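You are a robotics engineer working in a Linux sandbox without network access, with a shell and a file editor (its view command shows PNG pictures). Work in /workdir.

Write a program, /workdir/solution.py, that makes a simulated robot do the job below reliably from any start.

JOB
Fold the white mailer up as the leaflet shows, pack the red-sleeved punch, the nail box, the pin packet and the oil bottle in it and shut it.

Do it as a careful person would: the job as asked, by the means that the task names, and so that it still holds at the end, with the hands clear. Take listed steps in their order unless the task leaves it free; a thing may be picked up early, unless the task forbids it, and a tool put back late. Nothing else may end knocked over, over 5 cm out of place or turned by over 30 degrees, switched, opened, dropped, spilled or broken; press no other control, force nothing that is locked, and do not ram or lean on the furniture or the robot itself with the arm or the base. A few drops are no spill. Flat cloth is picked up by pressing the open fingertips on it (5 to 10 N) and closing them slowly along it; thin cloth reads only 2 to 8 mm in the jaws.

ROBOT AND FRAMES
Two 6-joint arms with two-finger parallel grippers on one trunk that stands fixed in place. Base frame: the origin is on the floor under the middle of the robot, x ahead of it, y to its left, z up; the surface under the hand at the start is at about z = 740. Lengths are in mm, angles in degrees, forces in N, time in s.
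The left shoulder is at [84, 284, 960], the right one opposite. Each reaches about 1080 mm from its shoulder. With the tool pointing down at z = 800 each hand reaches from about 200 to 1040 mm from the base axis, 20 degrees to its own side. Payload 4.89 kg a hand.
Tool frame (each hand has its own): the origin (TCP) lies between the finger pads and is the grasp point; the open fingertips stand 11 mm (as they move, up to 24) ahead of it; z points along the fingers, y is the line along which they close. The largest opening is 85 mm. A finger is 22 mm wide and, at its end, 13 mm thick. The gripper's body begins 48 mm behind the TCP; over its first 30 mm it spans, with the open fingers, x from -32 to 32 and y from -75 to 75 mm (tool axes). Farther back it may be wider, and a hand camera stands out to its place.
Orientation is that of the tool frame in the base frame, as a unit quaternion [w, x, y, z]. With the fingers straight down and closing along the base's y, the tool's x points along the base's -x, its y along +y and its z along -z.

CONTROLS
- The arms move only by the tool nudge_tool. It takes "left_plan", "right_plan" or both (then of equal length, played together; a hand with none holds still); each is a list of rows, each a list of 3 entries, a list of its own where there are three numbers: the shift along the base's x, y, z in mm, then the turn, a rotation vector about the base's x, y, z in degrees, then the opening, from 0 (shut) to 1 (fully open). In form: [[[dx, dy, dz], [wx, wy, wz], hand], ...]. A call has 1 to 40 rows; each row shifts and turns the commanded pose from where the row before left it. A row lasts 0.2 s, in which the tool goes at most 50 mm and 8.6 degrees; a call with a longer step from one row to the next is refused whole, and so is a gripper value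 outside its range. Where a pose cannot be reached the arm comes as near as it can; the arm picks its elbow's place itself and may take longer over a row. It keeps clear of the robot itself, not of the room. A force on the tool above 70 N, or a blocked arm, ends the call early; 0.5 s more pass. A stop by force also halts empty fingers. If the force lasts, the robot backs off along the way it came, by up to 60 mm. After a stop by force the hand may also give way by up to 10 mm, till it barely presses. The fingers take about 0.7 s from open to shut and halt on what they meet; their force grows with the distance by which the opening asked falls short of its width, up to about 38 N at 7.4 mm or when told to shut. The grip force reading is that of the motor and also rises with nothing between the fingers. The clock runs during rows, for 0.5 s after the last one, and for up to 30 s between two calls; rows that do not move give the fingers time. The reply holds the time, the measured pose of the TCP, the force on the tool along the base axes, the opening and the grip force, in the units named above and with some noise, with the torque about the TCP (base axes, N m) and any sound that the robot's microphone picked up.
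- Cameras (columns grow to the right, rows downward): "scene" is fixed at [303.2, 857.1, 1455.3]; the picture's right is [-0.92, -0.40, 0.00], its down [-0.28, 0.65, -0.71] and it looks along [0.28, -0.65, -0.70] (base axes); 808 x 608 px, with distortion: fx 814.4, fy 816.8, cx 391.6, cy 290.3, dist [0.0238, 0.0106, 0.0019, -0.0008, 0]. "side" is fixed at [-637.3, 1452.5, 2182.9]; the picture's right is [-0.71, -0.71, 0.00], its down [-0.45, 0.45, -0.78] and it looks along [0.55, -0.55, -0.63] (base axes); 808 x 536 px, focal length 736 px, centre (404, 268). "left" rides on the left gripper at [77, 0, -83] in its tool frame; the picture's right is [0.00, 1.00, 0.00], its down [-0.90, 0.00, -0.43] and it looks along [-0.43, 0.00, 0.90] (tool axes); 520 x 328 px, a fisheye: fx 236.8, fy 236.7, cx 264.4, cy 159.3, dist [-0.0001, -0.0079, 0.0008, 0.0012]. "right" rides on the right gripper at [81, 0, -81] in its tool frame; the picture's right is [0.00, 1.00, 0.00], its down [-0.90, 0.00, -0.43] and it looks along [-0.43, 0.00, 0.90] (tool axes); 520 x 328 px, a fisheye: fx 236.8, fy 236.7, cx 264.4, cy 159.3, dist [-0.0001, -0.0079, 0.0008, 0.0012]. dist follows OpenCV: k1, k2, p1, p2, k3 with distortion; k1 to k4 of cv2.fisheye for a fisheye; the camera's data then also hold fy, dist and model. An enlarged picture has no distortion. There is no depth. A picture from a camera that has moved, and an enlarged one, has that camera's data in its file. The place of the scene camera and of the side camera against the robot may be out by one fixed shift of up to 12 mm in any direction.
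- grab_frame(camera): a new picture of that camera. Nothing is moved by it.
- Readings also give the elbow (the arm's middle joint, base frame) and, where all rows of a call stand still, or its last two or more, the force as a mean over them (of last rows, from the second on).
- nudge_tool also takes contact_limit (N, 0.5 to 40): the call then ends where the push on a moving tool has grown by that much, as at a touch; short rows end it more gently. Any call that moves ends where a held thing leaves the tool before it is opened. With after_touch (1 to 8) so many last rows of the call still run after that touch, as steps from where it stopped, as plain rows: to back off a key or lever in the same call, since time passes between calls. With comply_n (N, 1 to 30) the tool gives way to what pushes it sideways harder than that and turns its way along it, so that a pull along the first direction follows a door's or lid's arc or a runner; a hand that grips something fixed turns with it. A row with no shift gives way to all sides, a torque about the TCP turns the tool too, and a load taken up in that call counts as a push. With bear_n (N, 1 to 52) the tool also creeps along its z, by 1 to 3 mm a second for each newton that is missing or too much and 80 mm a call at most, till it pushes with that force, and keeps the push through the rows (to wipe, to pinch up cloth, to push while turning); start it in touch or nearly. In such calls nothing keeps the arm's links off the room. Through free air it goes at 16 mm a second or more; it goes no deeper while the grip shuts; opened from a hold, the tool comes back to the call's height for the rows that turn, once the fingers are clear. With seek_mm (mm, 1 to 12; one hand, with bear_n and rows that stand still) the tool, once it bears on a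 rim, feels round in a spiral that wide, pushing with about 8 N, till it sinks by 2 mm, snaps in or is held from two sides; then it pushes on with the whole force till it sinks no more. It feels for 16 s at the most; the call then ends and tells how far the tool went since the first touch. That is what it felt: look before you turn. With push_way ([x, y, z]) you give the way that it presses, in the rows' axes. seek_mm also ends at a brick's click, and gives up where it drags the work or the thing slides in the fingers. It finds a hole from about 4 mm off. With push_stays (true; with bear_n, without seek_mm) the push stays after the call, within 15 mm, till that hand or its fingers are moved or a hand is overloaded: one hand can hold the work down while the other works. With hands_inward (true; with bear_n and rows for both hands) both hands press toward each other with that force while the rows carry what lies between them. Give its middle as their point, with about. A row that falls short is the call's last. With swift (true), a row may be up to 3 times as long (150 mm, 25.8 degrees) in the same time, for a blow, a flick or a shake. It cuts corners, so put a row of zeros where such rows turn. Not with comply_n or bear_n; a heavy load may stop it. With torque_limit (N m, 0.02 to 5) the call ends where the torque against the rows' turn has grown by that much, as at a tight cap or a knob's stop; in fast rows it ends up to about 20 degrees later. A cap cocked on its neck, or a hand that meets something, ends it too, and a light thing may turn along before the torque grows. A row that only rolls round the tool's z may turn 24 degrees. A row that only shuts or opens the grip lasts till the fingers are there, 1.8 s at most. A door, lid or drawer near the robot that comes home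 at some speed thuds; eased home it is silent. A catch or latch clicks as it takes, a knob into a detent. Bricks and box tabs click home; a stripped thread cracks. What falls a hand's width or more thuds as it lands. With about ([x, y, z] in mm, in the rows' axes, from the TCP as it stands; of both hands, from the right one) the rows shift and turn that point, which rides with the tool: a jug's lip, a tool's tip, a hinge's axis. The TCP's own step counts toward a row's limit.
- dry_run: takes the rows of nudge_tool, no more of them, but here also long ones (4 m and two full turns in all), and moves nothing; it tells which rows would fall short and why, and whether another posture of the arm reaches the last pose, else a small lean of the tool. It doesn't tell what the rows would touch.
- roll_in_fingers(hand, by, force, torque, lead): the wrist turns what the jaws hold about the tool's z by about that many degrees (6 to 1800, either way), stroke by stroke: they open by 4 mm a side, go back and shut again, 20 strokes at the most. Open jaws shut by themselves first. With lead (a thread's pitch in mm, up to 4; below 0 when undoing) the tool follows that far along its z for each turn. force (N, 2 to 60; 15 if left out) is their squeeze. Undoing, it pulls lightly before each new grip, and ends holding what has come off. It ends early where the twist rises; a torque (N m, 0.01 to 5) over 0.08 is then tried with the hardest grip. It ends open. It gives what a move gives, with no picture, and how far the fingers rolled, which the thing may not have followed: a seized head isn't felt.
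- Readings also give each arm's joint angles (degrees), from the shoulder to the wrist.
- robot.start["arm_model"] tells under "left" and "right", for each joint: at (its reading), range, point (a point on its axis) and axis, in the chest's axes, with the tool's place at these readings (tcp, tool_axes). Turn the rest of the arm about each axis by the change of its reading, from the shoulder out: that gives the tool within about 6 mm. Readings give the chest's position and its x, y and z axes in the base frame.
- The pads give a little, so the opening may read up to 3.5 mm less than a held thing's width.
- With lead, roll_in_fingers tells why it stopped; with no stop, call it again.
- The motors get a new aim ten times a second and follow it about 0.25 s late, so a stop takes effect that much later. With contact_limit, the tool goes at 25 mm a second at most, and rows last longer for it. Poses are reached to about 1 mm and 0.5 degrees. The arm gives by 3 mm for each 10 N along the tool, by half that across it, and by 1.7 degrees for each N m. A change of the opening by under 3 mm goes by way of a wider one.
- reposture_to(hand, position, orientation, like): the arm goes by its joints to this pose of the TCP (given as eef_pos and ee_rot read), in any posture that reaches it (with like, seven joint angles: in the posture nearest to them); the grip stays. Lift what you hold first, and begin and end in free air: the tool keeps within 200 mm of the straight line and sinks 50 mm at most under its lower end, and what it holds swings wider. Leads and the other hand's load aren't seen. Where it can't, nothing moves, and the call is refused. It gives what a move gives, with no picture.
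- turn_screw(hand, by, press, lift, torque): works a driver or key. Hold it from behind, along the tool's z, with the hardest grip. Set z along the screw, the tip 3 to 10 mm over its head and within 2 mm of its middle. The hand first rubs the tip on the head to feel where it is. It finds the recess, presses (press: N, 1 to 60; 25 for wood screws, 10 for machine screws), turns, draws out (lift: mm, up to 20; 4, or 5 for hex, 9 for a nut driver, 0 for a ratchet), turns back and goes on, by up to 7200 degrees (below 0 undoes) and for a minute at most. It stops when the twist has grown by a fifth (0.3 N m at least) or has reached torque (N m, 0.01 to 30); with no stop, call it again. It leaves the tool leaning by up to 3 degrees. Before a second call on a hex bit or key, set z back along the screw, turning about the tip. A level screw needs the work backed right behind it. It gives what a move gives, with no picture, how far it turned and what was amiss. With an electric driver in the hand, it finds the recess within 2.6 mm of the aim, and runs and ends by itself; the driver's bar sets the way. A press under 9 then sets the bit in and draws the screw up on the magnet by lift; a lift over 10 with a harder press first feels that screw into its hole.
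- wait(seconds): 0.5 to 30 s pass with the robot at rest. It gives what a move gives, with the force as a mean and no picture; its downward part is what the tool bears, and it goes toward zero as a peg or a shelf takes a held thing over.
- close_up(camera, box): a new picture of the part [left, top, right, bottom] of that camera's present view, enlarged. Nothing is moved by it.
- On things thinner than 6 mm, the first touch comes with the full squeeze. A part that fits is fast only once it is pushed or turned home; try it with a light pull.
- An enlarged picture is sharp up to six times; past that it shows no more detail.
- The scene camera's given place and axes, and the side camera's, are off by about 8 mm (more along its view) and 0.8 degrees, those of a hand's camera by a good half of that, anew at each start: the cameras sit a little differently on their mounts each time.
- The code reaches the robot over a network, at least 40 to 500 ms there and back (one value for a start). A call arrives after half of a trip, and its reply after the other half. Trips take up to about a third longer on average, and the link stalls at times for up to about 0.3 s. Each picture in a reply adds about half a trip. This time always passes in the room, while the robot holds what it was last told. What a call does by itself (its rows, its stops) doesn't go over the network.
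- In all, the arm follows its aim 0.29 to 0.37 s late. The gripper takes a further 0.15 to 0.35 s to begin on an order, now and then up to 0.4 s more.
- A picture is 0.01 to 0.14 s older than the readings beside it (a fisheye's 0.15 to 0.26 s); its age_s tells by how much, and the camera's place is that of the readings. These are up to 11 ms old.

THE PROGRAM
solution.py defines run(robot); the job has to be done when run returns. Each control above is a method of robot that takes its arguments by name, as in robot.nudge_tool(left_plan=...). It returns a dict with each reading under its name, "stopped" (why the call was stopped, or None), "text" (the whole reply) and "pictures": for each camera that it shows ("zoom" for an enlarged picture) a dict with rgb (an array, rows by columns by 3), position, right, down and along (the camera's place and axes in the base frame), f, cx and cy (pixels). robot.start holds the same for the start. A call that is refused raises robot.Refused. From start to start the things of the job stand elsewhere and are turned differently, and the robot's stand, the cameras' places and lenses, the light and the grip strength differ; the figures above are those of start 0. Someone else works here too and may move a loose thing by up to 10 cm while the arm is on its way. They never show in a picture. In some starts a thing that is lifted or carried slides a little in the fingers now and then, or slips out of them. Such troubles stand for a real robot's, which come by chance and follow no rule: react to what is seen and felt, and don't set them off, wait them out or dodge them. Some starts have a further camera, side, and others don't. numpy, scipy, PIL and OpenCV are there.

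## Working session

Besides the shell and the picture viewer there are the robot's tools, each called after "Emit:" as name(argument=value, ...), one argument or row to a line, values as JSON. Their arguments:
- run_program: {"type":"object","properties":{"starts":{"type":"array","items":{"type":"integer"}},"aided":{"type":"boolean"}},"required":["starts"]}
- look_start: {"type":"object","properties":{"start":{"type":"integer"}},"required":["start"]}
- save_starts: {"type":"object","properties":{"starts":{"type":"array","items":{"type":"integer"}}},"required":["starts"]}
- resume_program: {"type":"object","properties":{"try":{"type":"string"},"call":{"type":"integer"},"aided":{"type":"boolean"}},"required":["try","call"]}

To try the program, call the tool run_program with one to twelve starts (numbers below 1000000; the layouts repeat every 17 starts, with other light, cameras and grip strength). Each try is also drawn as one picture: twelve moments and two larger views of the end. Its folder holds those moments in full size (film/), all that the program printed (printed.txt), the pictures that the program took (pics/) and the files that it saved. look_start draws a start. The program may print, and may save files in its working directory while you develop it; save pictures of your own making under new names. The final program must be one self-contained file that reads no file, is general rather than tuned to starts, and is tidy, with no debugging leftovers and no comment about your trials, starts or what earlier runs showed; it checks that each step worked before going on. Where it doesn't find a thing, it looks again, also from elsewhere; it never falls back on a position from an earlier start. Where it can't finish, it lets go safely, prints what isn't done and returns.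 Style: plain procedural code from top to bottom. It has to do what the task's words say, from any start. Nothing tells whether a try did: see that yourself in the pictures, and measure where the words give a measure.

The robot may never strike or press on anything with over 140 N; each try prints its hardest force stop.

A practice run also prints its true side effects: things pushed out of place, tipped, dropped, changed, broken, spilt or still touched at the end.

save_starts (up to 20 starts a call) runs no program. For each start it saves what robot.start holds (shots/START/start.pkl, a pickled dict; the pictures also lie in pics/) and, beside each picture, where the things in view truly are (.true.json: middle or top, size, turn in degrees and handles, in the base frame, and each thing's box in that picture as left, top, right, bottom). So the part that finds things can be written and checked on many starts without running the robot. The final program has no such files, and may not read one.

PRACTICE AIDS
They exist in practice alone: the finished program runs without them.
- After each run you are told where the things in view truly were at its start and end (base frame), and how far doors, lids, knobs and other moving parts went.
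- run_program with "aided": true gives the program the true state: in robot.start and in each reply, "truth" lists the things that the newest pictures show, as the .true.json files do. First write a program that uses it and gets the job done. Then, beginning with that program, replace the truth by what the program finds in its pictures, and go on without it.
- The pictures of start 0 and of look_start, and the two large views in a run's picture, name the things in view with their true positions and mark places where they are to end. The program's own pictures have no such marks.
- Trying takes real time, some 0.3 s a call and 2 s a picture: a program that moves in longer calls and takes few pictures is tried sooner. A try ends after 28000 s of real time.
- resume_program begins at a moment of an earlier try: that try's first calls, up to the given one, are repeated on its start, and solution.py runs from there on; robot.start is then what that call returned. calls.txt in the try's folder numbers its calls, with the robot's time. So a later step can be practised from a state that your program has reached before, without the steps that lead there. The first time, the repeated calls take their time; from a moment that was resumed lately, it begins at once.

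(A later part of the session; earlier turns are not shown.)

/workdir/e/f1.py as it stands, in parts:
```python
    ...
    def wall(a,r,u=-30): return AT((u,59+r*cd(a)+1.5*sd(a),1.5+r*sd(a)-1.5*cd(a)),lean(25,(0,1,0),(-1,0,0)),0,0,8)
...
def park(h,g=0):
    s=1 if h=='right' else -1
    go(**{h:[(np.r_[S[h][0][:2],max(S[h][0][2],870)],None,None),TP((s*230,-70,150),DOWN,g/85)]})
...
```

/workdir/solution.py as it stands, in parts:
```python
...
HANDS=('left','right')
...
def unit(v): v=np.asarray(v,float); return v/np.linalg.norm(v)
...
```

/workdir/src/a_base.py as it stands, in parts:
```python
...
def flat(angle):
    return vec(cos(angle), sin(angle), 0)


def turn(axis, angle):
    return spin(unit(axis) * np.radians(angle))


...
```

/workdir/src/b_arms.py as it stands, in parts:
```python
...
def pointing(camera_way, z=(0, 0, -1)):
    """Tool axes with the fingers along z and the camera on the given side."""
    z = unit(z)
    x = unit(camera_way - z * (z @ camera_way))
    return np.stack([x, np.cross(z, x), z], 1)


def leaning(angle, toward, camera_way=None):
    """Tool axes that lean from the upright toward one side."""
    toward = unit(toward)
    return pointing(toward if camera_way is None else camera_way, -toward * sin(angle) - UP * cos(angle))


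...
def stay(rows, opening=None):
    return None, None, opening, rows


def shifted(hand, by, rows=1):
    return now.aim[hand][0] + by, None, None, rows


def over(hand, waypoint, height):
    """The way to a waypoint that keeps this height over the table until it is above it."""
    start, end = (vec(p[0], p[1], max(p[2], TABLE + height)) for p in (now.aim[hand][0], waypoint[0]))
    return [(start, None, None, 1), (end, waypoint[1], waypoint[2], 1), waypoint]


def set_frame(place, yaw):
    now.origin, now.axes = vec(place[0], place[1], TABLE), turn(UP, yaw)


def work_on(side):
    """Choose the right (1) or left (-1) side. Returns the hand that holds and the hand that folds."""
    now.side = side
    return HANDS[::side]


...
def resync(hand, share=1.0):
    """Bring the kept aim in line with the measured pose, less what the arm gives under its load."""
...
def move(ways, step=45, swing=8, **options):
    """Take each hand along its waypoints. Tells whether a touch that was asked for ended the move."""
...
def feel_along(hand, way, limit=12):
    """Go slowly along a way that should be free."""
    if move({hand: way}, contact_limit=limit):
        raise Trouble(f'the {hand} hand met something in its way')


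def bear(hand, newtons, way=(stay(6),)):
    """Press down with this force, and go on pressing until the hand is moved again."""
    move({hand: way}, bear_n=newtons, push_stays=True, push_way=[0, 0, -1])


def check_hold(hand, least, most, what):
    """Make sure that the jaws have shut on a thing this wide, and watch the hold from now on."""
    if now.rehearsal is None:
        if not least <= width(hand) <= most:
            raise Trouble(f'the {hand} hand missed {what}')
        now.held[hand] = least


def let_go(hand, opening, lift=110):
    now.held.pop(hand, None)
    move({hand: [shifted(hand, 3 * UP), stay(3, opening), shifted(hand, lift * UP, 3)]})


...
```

```bash
cd /workdir; ./lg 046 200 | head -70; tail -22 runs/038_start13/solution.py
```

```text
046_start13 10:13
3 sh l tip -107,1,19 w9.7 F -0.6,-3.1,18.4 oF -1,0,1 bw=87.8 M -1,0,2 -90 0
8 grip r tip 303,-27,14 w31.8 F 0.2,-0.3,0.3 oF 0,0,1  M 0,0,1 -90 0
red- [309, -32, 172] -135.0 5 [ 0.6 -0.6 -1.9]
10 in r tip -10,-22,17 w31.8 F 0.4,-0.4,-0.4 oF 0,-0,-0 l=0.4 bw=87.8 fw=85.4 M -1,2,2 -90 0
red- [0, -22, 25] -90.0 5
red- [-1, -22, 19] -90.0 12
12 push r tip -9,-1,16 w0.0 F 0.1,-0.1,0.8 oF -0,0,1  M -2,-1,1 -90 0
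red- [-1, -31, 18] -90.0 45
red- [-1, -31, 18] -90.0 45
15 grip l tip -311,81,5 w41.9 F -0.2,-0.2,-0.5 oF -1,1,0  M 0,0,1 -90 0
17 in l tip -32,19,8 w41.9 F 1.0,-0.4,-1.1 oF 1,0,-0 l=0.3 bw=87.8 M 0,0,1 -90 0
nail [-32, 20, 17] 0.0 0
nail [-32, 20, 14] 0.0 0 red- [1, -30, 18] -90.0 45
19 grip l tip -214,155,6 w35.9 F 0.2,0.2,0.0 oF -0,-0,0  M 0,0,1 -90 0
21 in l tip -15,24,9 w35.9 F 1.1,-0.6,1.0 oF -0,-0,0 l=0.3 bw=87.8 M 0,0,1 -90 0
pin  [-14, 25, 15] 180.0 0
pin  [-14, 25, 12] 180.0 0 red- [1, -30, 19] -90.0 45
23 grip l tip -195,270,7 w32.3 F -0.1,-0.2,-0.2 oF 0,0,-0  M 0,0,1 -90 0
25 in l tip 39,27,10 w32.3 F -0.5,-1.0,-1.1 oF 1,-0,-0 l=0.3 bw=87.8 M 0,0,1 -90 0
oil  [39, 19, 15] 180.0 0
oil  [40, 19, 12] 180.0 0 red- [2, -30, 19] -90.0 45
31 pinch l tip -124,58,136 w2.7 F -2.8,-0.1,1.2 oF 2,-1,1 l=2.1 llw=-0.9 rlw=0.9 bw=87.8? M 1,-1,2 -89 0
32 96 l tip -95,33,135 w2.7 F -2.9,1.4,0.2 oF 3,-0,-0 l=2.0 llw=95.1 rlw=97.2 bw=87.8? M 1,-1,2 -89 0
33 36 l tip -96,-8,108 w2.7 F -1.9,1.6,2.4 oF 4,-1,0 l=2.0? llw=93.7 rlw=96.5 bw=87.8? M 0,1,2 -88 0
34 56 l tip -96,-18,83 w2.7 F -5.4,1.2,4.5 oF 5,-1,-1 l=2.0? llw=91.3 rlw=93.3 bw=87.8? M 0,2,2 -89 0
35 rel l tip -96,-77,123 w23.6 F 0.9,-0.1,-0.5 oF 0,0,0 l=2.0? llw=86.3 rlw=86.3 bw=87.8? tf=1.0 M -1,2,1 -89 0
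38 park l tip -228,-74,151 w0.0 F 0.0,0.1,-1.0 oF -0,0,1 l=34.6? llw=86.3 rlw=86.3 bw=87.8? tf=1.0? M -1,2,1 -89 0
40 fence l tip 16,69,34 w77.0 F 0.1,0.3,-0.3 oF 1,-0,-1  M 0,0,1 -89 0
41 pinch r tip 74,-29,195 w3.2 F -1.8,0.3,1.1 oF 1,0,1 l=31.6 tf=1.9 bw=91.3 fw=85.2? M 2,-0,1 -89 0
42 70 r tip 74,-60,130 w3.2 F 0.7,-5.3,-0.2 oF -1,4,-0 l=41.9 tf=67.8 bw=91.2 fw=85.2? M 1,2,1 -88 0
43 85 r tip 73,-53,118 w2.7 F -0.7,-4.6,3.1 oF -0,5,0 l=42.7 tf=84.6 bw=91.3 fw=85.2? M 1,2,1 -88 0
44 97 r tip 75,-49,108 w3.0 F -0.7,-4.9,0.5 oF -1,5,-1 l=44.5 tf=94.7 bw=91.3 fw=85.2 M 1,2,1 -88 0
46 rel r tip 198,-47,218 w45.9 F -0.9,-0.6,-0.1 oF -0,-0,-0 l=35.6 tf=94.7? bw=91.3 fw=85.2 M 2,1,1 -89 0
48 80 r tip 34,-26,138 w46.4 F 0.9,-1.6,1.8 oF 0,0,0 l=42.6 tf=76.5 bw=91.3 fw=85.2 M 2,1,1 -89 0
50 115 r tip 34,-15,112 w46.9 F -0.9,-4.8,5.1 oF 0,2,-0 l=49.2 tf=115.0 bw=91.2 fw=85.2 M 2,1,1 -88 0
52 z82 r tip 33,-24,92 w47.9 F 1.4,-2.4,7.2 oF -0,1,0 l=57.1 tf=110.9 bw=91.3 fw=85.2 M 2,1,1 -88 0
53 z70 r tip 34,-26,81 w48.3 F -2.9,-5.2,7.5 oF -1,2,0 l=66.3 tf=109.9 bw=91.3 fw=85.2 M 2,1,1 -88 0
55 open r tip 34,-39,85 w72.8 F 0.4,2.4,3.3 oF 0,0,0 l=68.6 tf=99.4 bw=91.3 fw=84.9 M 2,2,1 -88 0
56 66 r tip 34,-42,65 w72.8 F -2.0,-0.5,3.6 oF -0,0,-0 l=85.7 tf=92.7 bw=91.3 fw=84.9 M 2,2,1 -88 0
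57 press r tip 34,-42,64 w72.8 F 0.6,-0.3,4.0 oF 0,-1,0 l=86.8 tf=91.9 bw=91.3 fw=84.9 M 2,2,1 -88 0
59 off r tip 34,-44,164 w71.9 F -0.4,-0.1,-0.1 oF 0,-0,0 l=86.9 tf=91.8 bw=91.3 fw=84.9 M 2,2,1 -88 0
61 end l tip -83,108,134 w77.0 F 0.1,-0.4,0.0 oF -0,-0,-0 l=86.9? tf=91.8? bw=91.3? fw=84.9? M 2,2,1 -88 0
    G=lambda u,z,o=113,n=1: AT(((u+o)/2,0,z),DOWN,o-u,n=n)
    go(**{P:[G(100-47*sd(t),62-47*cd(t),113) for t in range(75,24,-5)]+[G(82,17,112),STILL(2)]}); st('dn',P,*N)
    go(**{P:[G(90,20.5,110,4),G(96,22.5,110,4),G(100,24,110,4),G(105,24,105,5),STILL(2)]}); st('shut',P,*N)
    go(**{P:[G(105,20,105,2),G(90,20,120,3),G(90,85,120,2)]}); st('rel',P,*N)
    seat(P)
def seat(P):
    N=(nm('outer wall'),nm('wall top'),nm('inner wall'),'back wall')
    go(**{P:[AT((103,0,85),DOWN,0,n=3),AT((103,0,70),DOWN,0,n=2),STILL(1)]})
    for n in (10,20): bear(P,n,6); st('seat',P,*N)
    go(**{P:[UP(P,30,2)]}); st('rel',P,*N)
def side_hold(H):
    R=lean(10,(0,-1,0))
    go(**{H:via(H,AT((-105,-15,85),R,34),850)+[AT((-105,0,20),R,34,n=3),AT((-105,0,20),R,0,n=4),STILL(2)]}); bear(H,20,5); st('sh',H,'back wall')
def park(h,g=0):
    s=1 if h=='right' else -1
    go(**{h:[(np.r_[S[h][0][:2],max(S[h][0][2],870)],None,None),TP((s*230,-70,150),DOWN,g/85)]})
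def carry(H,x,y):
    sync(H); p,R,g=S[H]; p=meas(H)[0]; q=L(p); Q=S['B'].T@R
    setframe((x,y),-90)
    go(**{H:[(p+A(0,0,8),R,g,2),(W(q)+A(0,0,8),S['B']@Q,g,3),(W(q),None,g,2),STILL(1)]},step=20); bear(H,20,4)
def main():
    H,P=side(1); setframe(); side_hold(H); setframe(); carry(H,580,150); setframe(); lift_side(H,P,18); roll(P); let_go(H,34); park(H); park(P); st('end',P,'front wall','back wall'); snap((0,0,40),150)
```

View /workdir/runs/046_start13/film.png

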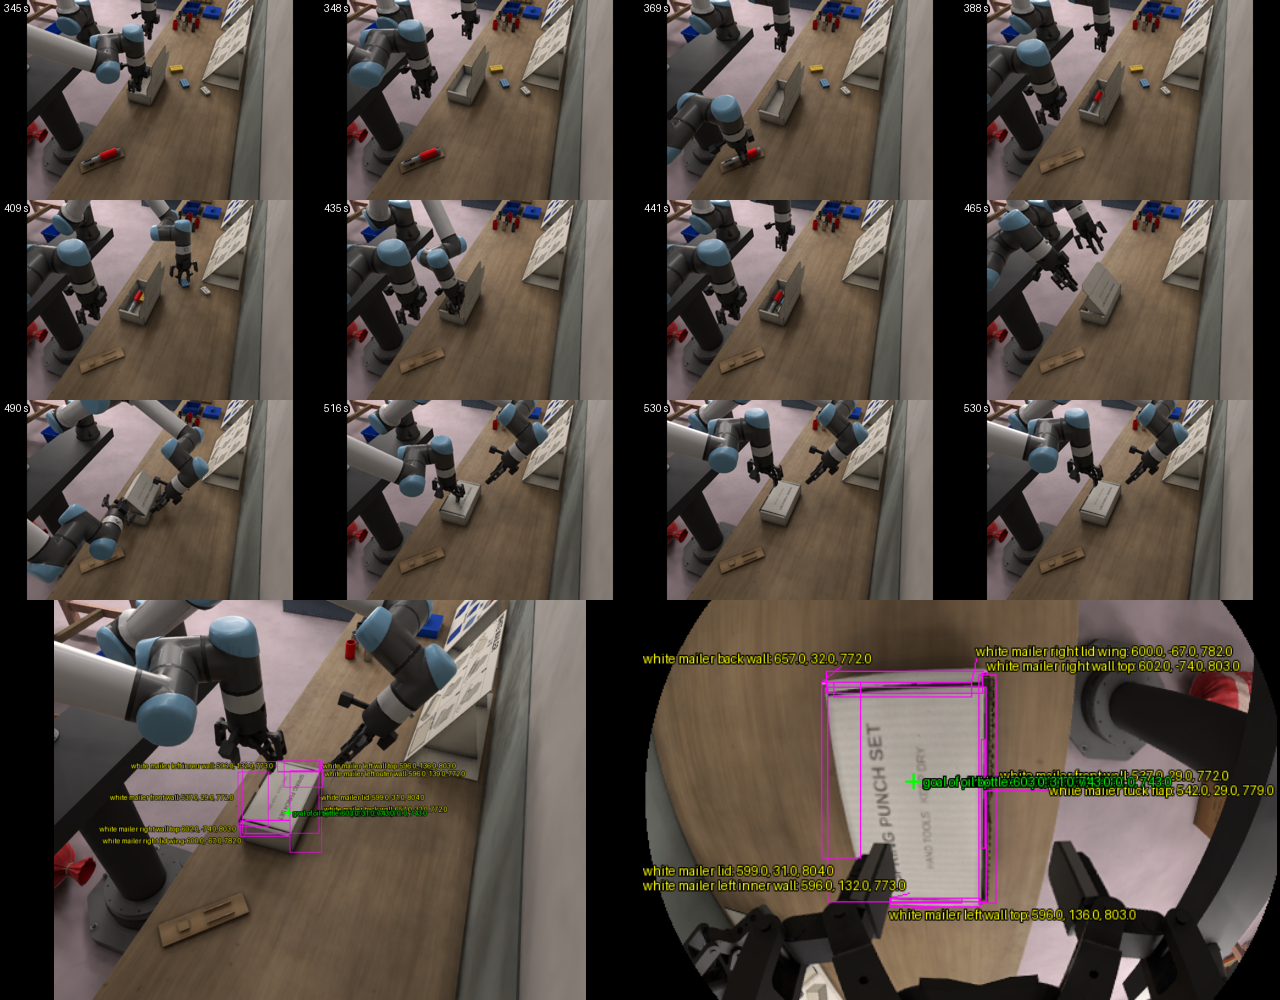

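```bash
cd /workdir; cat > src/e_fold.py <<'EOF'
# ---------------------------------------------------------------- folding the tray
# Card springs back, so each crease is bent well past its place and held there for a while.

def named(part):
    return ('right ' if now.side > 0 else 'left ') + part


def angle_of(name):
    return now.box.folds.get(name, 0)


def on_wall(angle, radius, face=-CARD / 2):
    """How far out from its crease and how high a point on a wall's outer face is."""
    return radius * cos(angle) - face * sin(angle), CARD / 2 + radius * sin(angle) + face * cos(angle)


def at_slots(height, opening=26, rows=1, u=101):
    return at((u, 0, height), leaning(45, (-1, 0, 0), (1, 0, 0)), opening, x=-11, rows=rows)


def pinch_slots(hand):
    """Let the fingertips' corners drop into the two slots of one side and grip the card between them."""
    move({hand: over(hand, at_slots(24, 48, u=103), 160)})
    press_at(hand, at_slots(7, 48, u=103), 5)
    sweep = [shifted(hand, -6 * now.side * now.axes[:, 0], 4), shifted(hand, 0, 4)]
    bear(hand, 5, sweep + [stay(8, 26), stay(4)])
    check_hold(hand, 33, 41, 'the slots')


def under_front(angle):
    axes, (out, z) = leaning(35, (0, -1, 0)), on_wall(angle, 60)
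    overlap = axes[:, 2] if angle < 55 else vec(0, cos(angle), -sin(angle))
    return at(vec(85, -59 - out, z) + 10 * overlap, axes, x=-11)


def under_lid(angle, away=0):
    point = vec(72, 59 + 195 * cos(angle) + 8 * sin(angle), 195 * sin(angle) - 14 * cos(angle))
    return at(point + away * flat(22), leaning(48, flat(22), UP), x=11)


def start_walls():
    """Lift the blank, put the other hand's fingers under a wall, lay the blank down and raise that wall."""
    holder, folder = work_on(1)
    axes = leaning(35, (0, -1, 0))
    pinch_slots(holder)
    if angle_of('front') < 20:
        move({holder: [at_slots(45, rows=4)]})
        move({folder: over(folder, at((85, -150, 25), axes, x=-11), 160) + [under_front(24)]})
        move({holder: [at_slots(3, rows=8), stay(1)]})
        bear(holder, 15)
        move({folder: [under_front(a) for a in range(28, 73, 4)] + [stay(1)] + [under_front(a) for a in range(64, 23, -8)]
              + [at((85, -135, 35), axes, x=-11), at((100, -130, 110), leaning(15, (0, -1, 0)), x=-11)]})
        now.box.folds['front'] = 31
    if angle_of('back') < 20:
        move({holder: [at_slots(55, rows=5)]})
        move({folder: [at((230, -100, 130), UPRIGHT, x=-11), at((200, 250, 130), leaning(48, flat(22), UP), x=11),
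                       under_lid(10, 60), under_lid(10)]})
        move({holder: [at_slots(3, rows=8), stay(1)]})
        bear(holder, 15)
        move({folder: [under_lid(a) for a in range(14, 79, 4)] + [stay(1)] + [under_lid(a) for a in range(70, 25, -6)]
              + [under_lid(25, 70), under_lid(25, 110)]})
        now.box.folds['back'] = 31
    let_go(holder, 48, 60)


def stand_back_wall(folder):
    def on_lid(angle, radius, lean=0):
        out, z = on_wall(angle, radius)
        return at((70, 59 + out, z), leaning(lean, flat(22), (-1, 0, 0)), y=-8)

    def on_back(angle, radius, u=-30):
        out, z = on_wall(angle, radius)
        return at((u, 59 + out, z), leaning(25, (0, 1, 0), (-1, 0, 0)), y=8)

    move({folder: over(folder, under_lid(22, 110), 240) + [under_lid(22, 70), under_lid(22)]
          + [under_lid(a) for a in range(25, 91, 5)]
          + [on_lid(a, 195, 1.2 * max(0, 130 - a)) for a in range(95, 136, 5)]})
    move({folder: [on_back(133, 190, 60), on_back(131, 60), on_back(140, 50), on_back(147, 50), stay(30),
                   on_back(131, 60), on_back(125, 190, 60)] + [on_lid(a, 200) for a in range(120, 89, -10)]
          + [on_lid(70, 220), on_lid(80, 290), at((70, 90, 315), pointing((-1, 0, 0)))]}, step=25)
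    now.box.folds['back'] = 85


def stand_front_wall(folder):
    def on_front(angle):
        out, z = on_wall(angle, 60 if angle < 90 else 48)
        return at((-70, -59 - out, z - 12 * (angle < 90)), UPRIGHT, x=-11)

    move({folder: [at((0, -140, 300), UPRIGHT, x=-11), at((-70, -140, 20), UPRIGHT, x=-11)]
          + [on_front(a) for a in range(25, 151, 5)] + [stay(34)] + [on_front(a) for a in range(143, 59, -10)]
          + [at((0, -100, 150), UPRIGHT, x=-11)]})
    now.box.folds['front'] = 84


def stand_walls():
    """Hold the blank down by its left panel and bend the back and the front wall until they stay up."""
    holder, folder = work_on(1)
    axes = leaning(12, (-1, 0, 0))
    move({holder: over(holder, at((-205, 0, 24), axes, FULL, x=11), 190)})
    press_at(holder, at((-205, 0, 7), axes, FULL, x=11), 30)
    if angle_of('back') < 79:
        stand_back_wall(folder)
    if angle_of('front') < 79:
        stand_front_wall(folder)
    let_go(holder, FULL)


def hold_front_wall(hand):
    axes, u = leaning(8, (-1, 0, 0)), -50 - 5 * now.side
    move({hand: over(hand, at((u, -62, 85), axes, 40), 160)})
    feel_along(hand, [at((u, -61, 45), axes, 40)])
    move({hand: [at((u, -61, 30), axes, 40), at((u, -59.5, 9), axes, 12, x=11, rows=4),
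                 at((u, -59, 6), axes, x=11, rows=4), stay(1)]})
    bear(hand, 20)
    check_hold(hand, 1.5, 6, 'the front wall')


def fold_ears(side):
    """Sweep the two ears of one side round with the shut fingers."""
    def behind_front_ear(angle, z=24):
        radius, corner = 45 if angle <= 90 else 38, 11 * np.clip((90 - angle) / 10, -1, 1) + 8 * (80 < angle < 100)
        return at((117.8 + radius * cos(angle) + 1.5 * sin(angle), -59 + radius * sin(angle) - 1.5 * cos(angle) - corner, z),
                  UPRIGHT)

    def behind_back_ear(angle):
        radius, corner = 46 if angle <= 90 else 38, 11 * np.clip((90 - angle) / 10, -1, 1) + 8 * (80 < angle < 100)
        facing = min(angle + 15, 90)
        point = vec(104.8, 61.5, 24) + radius * flat(-angle) + 1.5 * flat(90 - angle)
        return at(point + 13 * flat(90 - facing) - corner * flat(-facing), leaning(30 - facing / 9, flat(-facing)))

    holder, folder = work_on(side)
    hold_front_wall(holder)
    move({folder: over(folder, behind_front_ear(-20, 90), 160) + [behind_front_ear(a) for a in range(-20, 141, 10)]
          + [behind_front_ear(148), stay(25)] + [behind_front_ear(a) for a in range(140, 59, -20)]
          + [behind_front_ear(50, 110)]})
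    now.box.folds[named('front ear')] = 72
    outward = leaning(30, (1, 0, 0))
    move({folder: [at((215, 0, 110), leaning(20, (1, 0, 0))), at((215, 95, 60), outward), at((155, 95, 24), outward)]
          + [behind_back_ear(a) for a in range(0, 151, 10)] + [stay(25)] + [behind_back_ear(a) for a in range(140, 59, -20)]
          + [at((175, 15, 40), leaning(20, (0, -1, 0))), at((200, 0, 130), UPRIGHT)]})
    now.box.folds[named('back ear')] = 72
    let_go(holder, 30)


def at_left_wall(v, z, opening=0, rows=1):
    return at((-105, v, z), leaning(10, (0, -1, 0)), opening, rows=rows)


def hold_left_wall(hand):
    move({hand: over(hand, at_left_wall(-15, 85, 34), 160)})
    feel_along(hand, [at_left_wall(-8, 50, 34)])
    move({hand: [at_left_wall(0, 20, 34, 2), at_left_wall(0, 20, rows=4), stay(2)]})
    check_hold(hand, 7, 13, 'the left wall')


def hold_back_ear(hand):
    """Grip the far side's back ear, which also draws the back wall upright."""
    def at_ear(u, v, z, lean, opening=0, rows=1):
        return at((u, v, z), leaning(lean, (0, -1, 0)), opening, rows=rows)

    move({hand: over(hand, at_ear(-114, 15, 90, 10, 46), 160)})
    feel_along(hand, [at_ear(-114, 24, 45, 9, 46)])
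    move({hand: [at_ear(-114, 30, 16, 8, 46, 2), at_ear(-105.5, 30, 16, 8, rows=6), stay(3)]})
    check_hold(hand, 1.5, 6, 'the back ear')
    move({hand: [at_ear(-105.5, 27, 8, 18, rows=4)]})


def raise_side(side):
    """Tip the tray up, put the fingers under the side panel, set the tray down and bend the outer wall up."""
    def under(u, z, lean=55, rows=1):
        return at((u, -15, z), leaning(lean, (1, 0, 0), (-1, 0, 1)), x=11, rows=rows)

    def on_arc(angle):
        out, z = on_wall(angle, 78)
        return under(108.3 + out, z, np.interp(angle, (60, 90), (55, 40)))

    holder, folder = work_on(side)
    if side > 0:
        hold_left_wall(holder)
        bear(holder, 20)
    else:
        hold_front_wall(holder)
    place, axes, _ = now.aim[holder]
    place = place + 5 * UP
    move({holder: [(place + (18 if side > 0 else 27) * UP, turn(now.axes[:, 1], -7 * side) @ axes, None, 5)],
          folder: over(folder, under(255, 50), 130) + [under(255, 21, rows=3)]})
    move({folder: [under(210, 21, rows=2)]})
    move({holder: [(place, axes, None, 6), stay(1)]})
    bear(holder, 20)
    move({folder: [under(202, 48, rows=5), under(185, 50, rows=4)] + [on_arc(a) for a in range(42, 91, 4)]
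          + [stay(10), under(160, 75, 40), under(240, 85, 30), at((245, -15, 100), pointing((-1, -1, 0)))]})
    now.box.folds[named('outer')] = 45
    let_go(holder, 34)


def roll_side(side):
    """Roll the inner wall over the ears, squeeze it against the outer wall and press its tabs home."""
    def pushing(u, z, opening=0, rows=1):
        return at((u, 0, z), UPRIGHT, opening, y=opening / 2 + 13, rows=rows)

    def astride(inner, outer, z, rows=1):
        return at(((inner + outer) / 2, 0, z), UPRIGHT, outer - inner, rows=rows)

    holder, folder = work_on(side)
    (hold_left_wall if side > 0 else hold_back_ear)(holder)
    bear(holder, 20)
    now.clicks = 0
    move({folder: over(folder, at((245, 0, 80), UPRIGHT), 240)
          + [pushing(200, 66), pushing(160, 80, rows=4), pushing(130, 92, rows=3), pushing(110, 96, rows=3)]
          + [pushing(105 - (33 + a / 12) * sin(a) + 3 * cos(a), 64 + 33 * cos(a) + 2 * sin(a), min(38, a))
             for a in range(0, 91, 10)] + [stay(2)]})
    move({folder: [astride(100 - 47 * sin(a), 113, 62 - 47 * cos(a)) for a in range(75, 24, -5)]
          + [astride(82, 112, 17), stay(2)]})
    move({folder: [astride(90, 110, 20.5, 4), astride(96, 110, 22.5, 4), astride(100, 110, 24, 4),
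                   astride(105, 105, 24, 5), stay(2)]})
    move({folder: [astride(105, 105, 20, 2), astride(90, 120, 20, 3), astride(90, 120, 85, 2),
                   at((103, 0, 85), UPRIGHT, rows=3), at((103, 0, 70), UPRIGHT, rows=2), stay(1)]})
    for newtons in (10, 20):
        bear(folder, newtons)
    let_go(folder, 0, 60)
    now.box.folds.update({named(part): 89 for part in ('outer', 'top', 'inner', 'front ear', 'back ear')}, back=88)
    let_go(holder, 34)


def carry_tray(place):
    """Take the tray by its finished left wall to another place, just clear of the table."""
    holder, other = work_on(1)
    park(other)
    hold_left_wall(holder)
    move({holder: [at_left_wall(0, 28, rows=2)]})
    set_frame(place, -90)
    move({holder: [at_left_wall(0, 28, rows=3), at_left_wall(0, 20, rows=2), stay(1)]}, step=20, swing=4)
    let_go(holder, 34)


EOF
cat > src/g_shut.py <<'EOF'
# ---------------------------------------------------------------- shutting the lid
# Here the lid's lean is counted from the upright toward the front wall.

def lid_way(lean):
    return vec(0, -sin(lean), cos(lean))


def on_lid(lean, reach):
    return vec(0, 61, 62.5) + reach * lid_way(lean)


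def on_tuck(lean, bent, reach, u, face=0):
    return on_lid(lean, 115) + reach * lid_way(lean + bent) + face * lid_way(lean + bent + 90) + (u, 0, 0)


def fold_wings():
    """Grip both wings from above, turn them in and lower the lid until they are between the side walls."""
    def at_wing(side, lean, bent, opening=0, away=0, rows=1):
        work_on(side)
        outward = vec(cos(bent), 0, 0) + sin(bent) * lid_way(lean + 90)
        axes = pointing(outward, -lid_way(lean) * cos(12) - outward * sin(12))
        return at(on_lid(lean, 76) + (96.8, 0, 0) + 26 * outward - away * axes[:, 2], axes, opening, rows=rows)

    def both(*poses):
        move({hand: [at_wing(side, *pose) for pose in poses] for hand, side in zip(HANDS, (-1, 1))})

    lean = angle_of('back') + angle_of('lid') - 88
    bent = {side: angle_of(name) for side, name in ((-1, 'left wing'), (1, 'right wing'))}
    sides = dict(zip(HANDS, (-1, 1)))
    move({hand: over(hand, at_wing(side, lean, bent[side], 36, 60), 240)
          + [at_wing(side, lean, bent[side], 36, rows=3), at_wing(side, lean, bent[side], rows=4), stay(2)]
          for hand, side in sides.items()})
    for hand in HANDS:
        check_hold(hand, 1.5, 6, 'its wing')
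    both(*[(0, a) for a in range(6, 97, 6) if a > min(bent.values())])
    both(*[(a, 95 if a < 40 else 92) for a in range(4, 57, 4)], (56, 92, 0, 0, 10))
    now.held.clear()
    both((56, 90, 24, 0, 3), (50, 90, 24, 70, 3), (20, 60, 24, 110))
    now.box.folds.update({'lid': 34, 'left wing': 86, 'right wing': 86})
    for hand, side in sides.items():
        work_on(side)
        move({hand: [at((210, -50, 250), UPRIGHT, 24)]})


def back_up(hand):
    """Stand the open fingers behind the back wall, so that the light box cannot slide away."""
    z = unit((0.3, -0.72, -1))
    axes = pointing(np.cross(np.cross(z, (0, -1, 0)), z), z)
    move({hand: [at((-270, -20, 200), UPRIGHT, 76)]
          + [at(point, axes, 76, x=11, rows=rows) for point, rows in
             (((-240, 110, 120), 1), ((15, 100, 80), 1), ((15, 80, 42), 3), ((15, 62.5, 42), 4))] + [stay(1)]})


def crease_tuck(hand, lean):
    """Grip the tuck from the side and bend it in."""
    def at_tuck(lean, bent, opening=0, away=0, rows=1):
        way = lid_way(lean + bent)
        axes = pointing(way, vec(-cos(22), 0, 0) + sin(22) * way)
        return at(on_tuck(lean, bent, 46, 74) - away * axes[:, 2], axes, opening, rows=rows)

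    aside = leaning(50, (1, 0.7, 0), (0, -1, 0))
    move({hand: [at((230, 20, 230), aside, 76), at_tuck(lean, 0, 76, 60), at_tuck(lean, 0, 76, rows=3),
                 at_tuck(lean, 0, rows=7), stay(2)]})
    check_hold(hand, 1.5, 6, 'the tuck')
    move({hand: [at_tuck(35 + a / 10, a) for a in range(5, 71, 5)]
          + [at_tuck(43.5, 85, rows=4), at_tuck(44.7, 97, rows=4), stay(3), at_tuck(38, 50, rows=8)]})
    now.held.clear()
    move({hand: [at_tuck(38, 50, 24, rows=3), at_tuck(38, 50, 24, 60, 2), at((200, -50, 220), aside, 46)]})
    now.box.folds['tuck'] = 50


def shut_lid():
    """Crease the tuck, steer it behind the front wall with one finger and press the lid down."""
    def finger(point, lean=20, opening=46, which=1, rows=1):
        axes = leaning(lean, (0, -1, 0), (1, 0, 0))
        return at(point, axes, opening, y=which * opening / 2 * np.sign(-axes[1, 1]), rows=rows)

    def behind_tuck(bent, above=0, rows=1):
        return finger(on_tuck(33 + 0.22 * (bent - 45), bent, 38, 35, -1.5) + above * UP, rows=rows)

    fence, folder = work_on(-1)
    back_up(fence)
    if angle_of('tuck') < 30:
        crease_tuck(folder, angle_of('lid') + angle_of('back') - 86.5)
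    move({folder: [finger((150, -70, 195)), behind_tuck(45, 25), behind_tuck(45, rows=3)]
          + [behind_tuck(a) for a in range(50, 116, 5)]
          + [stay(1), finger((35, -47, 82), rows=6), finger((35, -49, 70), rows=5), stay(1)]})
    resync(fence)
    move({folder: [finger((35, -6, 85), 0, 72, -1, 6), stay(1)],
          fence: [shifted(fence, now.axes @ (0, 25, 10), 3), shifted(fence, now.axes @ (100, 40, 100), 3)]})
    move({folder: [finger((35, -6, 66), 0, 72, -1, 8), stay(1)]})
    bear(folder, 5)
    move({folder: [shifted(folder, 15 * UP, 5), shifted(folder, 100 * UP, 2)]})
    now.box.folds.update(back=91, lid=87, tuck=92)


EOF
sed -n 1,200p e/e7.py | head -5; grep -n "def main" -A8 runs/029_start13/solution.py runs/034_start13/solution.py runs/037_start13/solution.py | cut -c1-260; ./lg 027 150 | head -40
```

```text
def run(robot):
    init(robot); setframe(); h='right'
    t=38; g=48/85
    R=tool((1,0,0),(sd(t),0,-cd(t)))
    ox=-11
runs/029_start13/solution.py:290:def main():
runs/029_start13/solution.py-291-    setframe(); H,P=side(1)
runs/029_start13/solution.py-292-    wall_pinch(H); setframe(); ears(P); let_go(H); park(H)
runs/029_start13/solution.py-293-    H,P=side(-1); setframe(); wall_pinch(H,-45); setframe(); ears(P); setframe(); lift_side(P); roll(P)
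--
runs/034_start13/solution.py:298:def main():
runs/034_start13/solution.py-299-    setframe(); H,P=side(-1); S[H][2]=0
runs/034_start13/solution.py-300-    lift_side(H,P); let_go(H); setframe(); ear_hold(H); setframe(); roll(P)
--
runs/037_start13/solution.py:305:def main():
runs/037_start13/solution.py-306-    setframe(); H,P=side(-1); S[H][2]=0
runs/037_start13/solution.py-307-    seat(P); let_go(H); park(H); st('free',H,'back wall'); snap((0,0,40),150)
runs/037_start13/solution.py-308-    H,P=side(1); setframe(); side_hold(H); setframe(); lift_side(H,P,18); roll(P); let_go(H,34); park(H); park(P); st('end',P,'front wall','back wall'); snap((0,0,40),150)
027_start13 10:21
3 pinch l tip 112,2,7 w36.9 F -1.3,-0.7,6.9 oF -1,1,1  M 2,2,2 -70 0
6 under r tip 88,-118,8 w0.0 F -0.3,0.1,0.6 oF -1,-0,-0 fw=0.0 M -1,-1,45 -90 0
8 down l tip 109,0,9 w36.9 F -1.2,0.4,12.0 oF 0,-2,1 fw=19.9 M -2,1,2 -90 1
9 f72 r tip 85,-86,42 w0.0 F 1.0,-3.7,-2.0 oF -3,0,15 fw=68.4 M -2,2,1 -90 0
10 rel r tip 99,-141,107 w0.0 F 0.5,-0.9,-0.1 oF -0,0,14 fw=32.6 M -2,2,1 -90 0
12 under r tip 75,257,11 w0.0 F 0.9,-0.9,-0.7 oF -1,1,-1 bw=-0.5 l=0.4 tf=-0.0 M -2,0,49 -90 0
14 down l tip 109,2,7 w36.9 F -1.9,0.6,14.7 oF 1,1,-0 bw=7.4 l=5.8 tf=0.4 M -1,0,1 -90 0
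15 b78 r tip 75,112,181 w0.0 F -0.7,1.3,0.3 oF -1,-0,14 bw=71.5 l=10.3 tf=1.0 M 0,1,2 -90 0
18 rel r tip 143,268,64 w0.0 F 1.0,0.6,-0.6 oF -2,-0,14 bw=30.3 l=0.6 tf=1.0 M 0,1,1 -90 0
19 off l tip 108,-1,64 w47.4 F -0.6,-0.4,0.5 oF -0,0,0 fw=32.5 bw=30.0 l=0.6 tf=1.0 M 0,0,2 -90 0
21 hold l tip -194,-2,4 w86.2 F -0.0,-4.1,31.0 oF 0,-0,-0  M 0,1,2 -90 0
22 b90 r tip 78,70,189 w0.0 F 0.2,1.7,-0.1 oF -0,-6,32 bw=30.0? l=7.7 tf=1.0 M 0,1,5 -90 2
23 b145 r tip 68,-92,116 w0.0 F -1.2,0.4,1.1 oF 0,-5,31 bw=30.0? l=11.7 tf=1.2 M 0,0,2 -90 0
25 b160 r tip 69,-112,72 w0.0 F -1.3,0.2,1.7 oF -0,-4,31 bw=30.0? l=29.1 tf=1.4 M 0,0,2 -90 0
26 b160 r tip 69,-112,72 w0.0 F -0.2,0.7,0.6 oF 1,-4,31 bw=30.0? l=29.1 tf=1.4 M 0,0,2 -90 0
27 rel r tip 68,118,286 w0.0 F -0.8,-0.4,-0.6 oF 0,-4,29 bw=82.4 l=14.5 tf=1.4 M 0,1,2 -90 0
28 at r tip -68,-122,19 w0.0 F 0.2,-0.8,-0.3 oF 0,-4,31 fw=32.4 M 0,1,2 -90 0
29 f120 r tip -70,-47,47 w0.0 F 0.7,-3.8,2.9 oF -0,-4,30 fw=116.5 M 0,1,2 -90 0
31 f148 r tip -69,-29,35 w0.0 F 0.8,-2.9,6.3 oF -0,-4,30 fw=141.2 M 0,2,1 -90 0
32 rel r tip -68,-98,47 w0.0 F -0.5,0.2,0.0 oF 0,-4,30 fw=83.8 bw=82.4 l=14.5 tf=1.4? M 0,2,2 -90 0
34 f148 r tip -68,-32,34 w0.0 F 0.3,-5.2,5.7 oF 1,-3,31 fw=139.4 M 0,2,1 -90 0
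35 rel r tip -70,-99,47 w0.0 F 0.7,-0.7,0.3 oF 0,-3,31 fw=83.8 bw=82.4 l=14.5 tf=1.4? M 0,2,2 -90 0
37 f148 r tip -70,-30,34 w0.0 F 1.1,-6.3,6.7 oF 0,-2,30 fw=140.5 M 0,2,1 -90 0
38 rel r tip -70,-100,44 w0.0 F -1.9,-0.4,0.4 oF 0,-2,30 fw=83.8 bw=82.4 l=14.4 tf=1.4? M 0,2,2 -90 0
43 end l tip -194,-4,111 w84.1 F 0.2,-0.4,-0.4 oF -1,-0,-0 fw=83.8? bw=82.4? l=14.4? tf=1.3? M 0,2,1 -90 0
```

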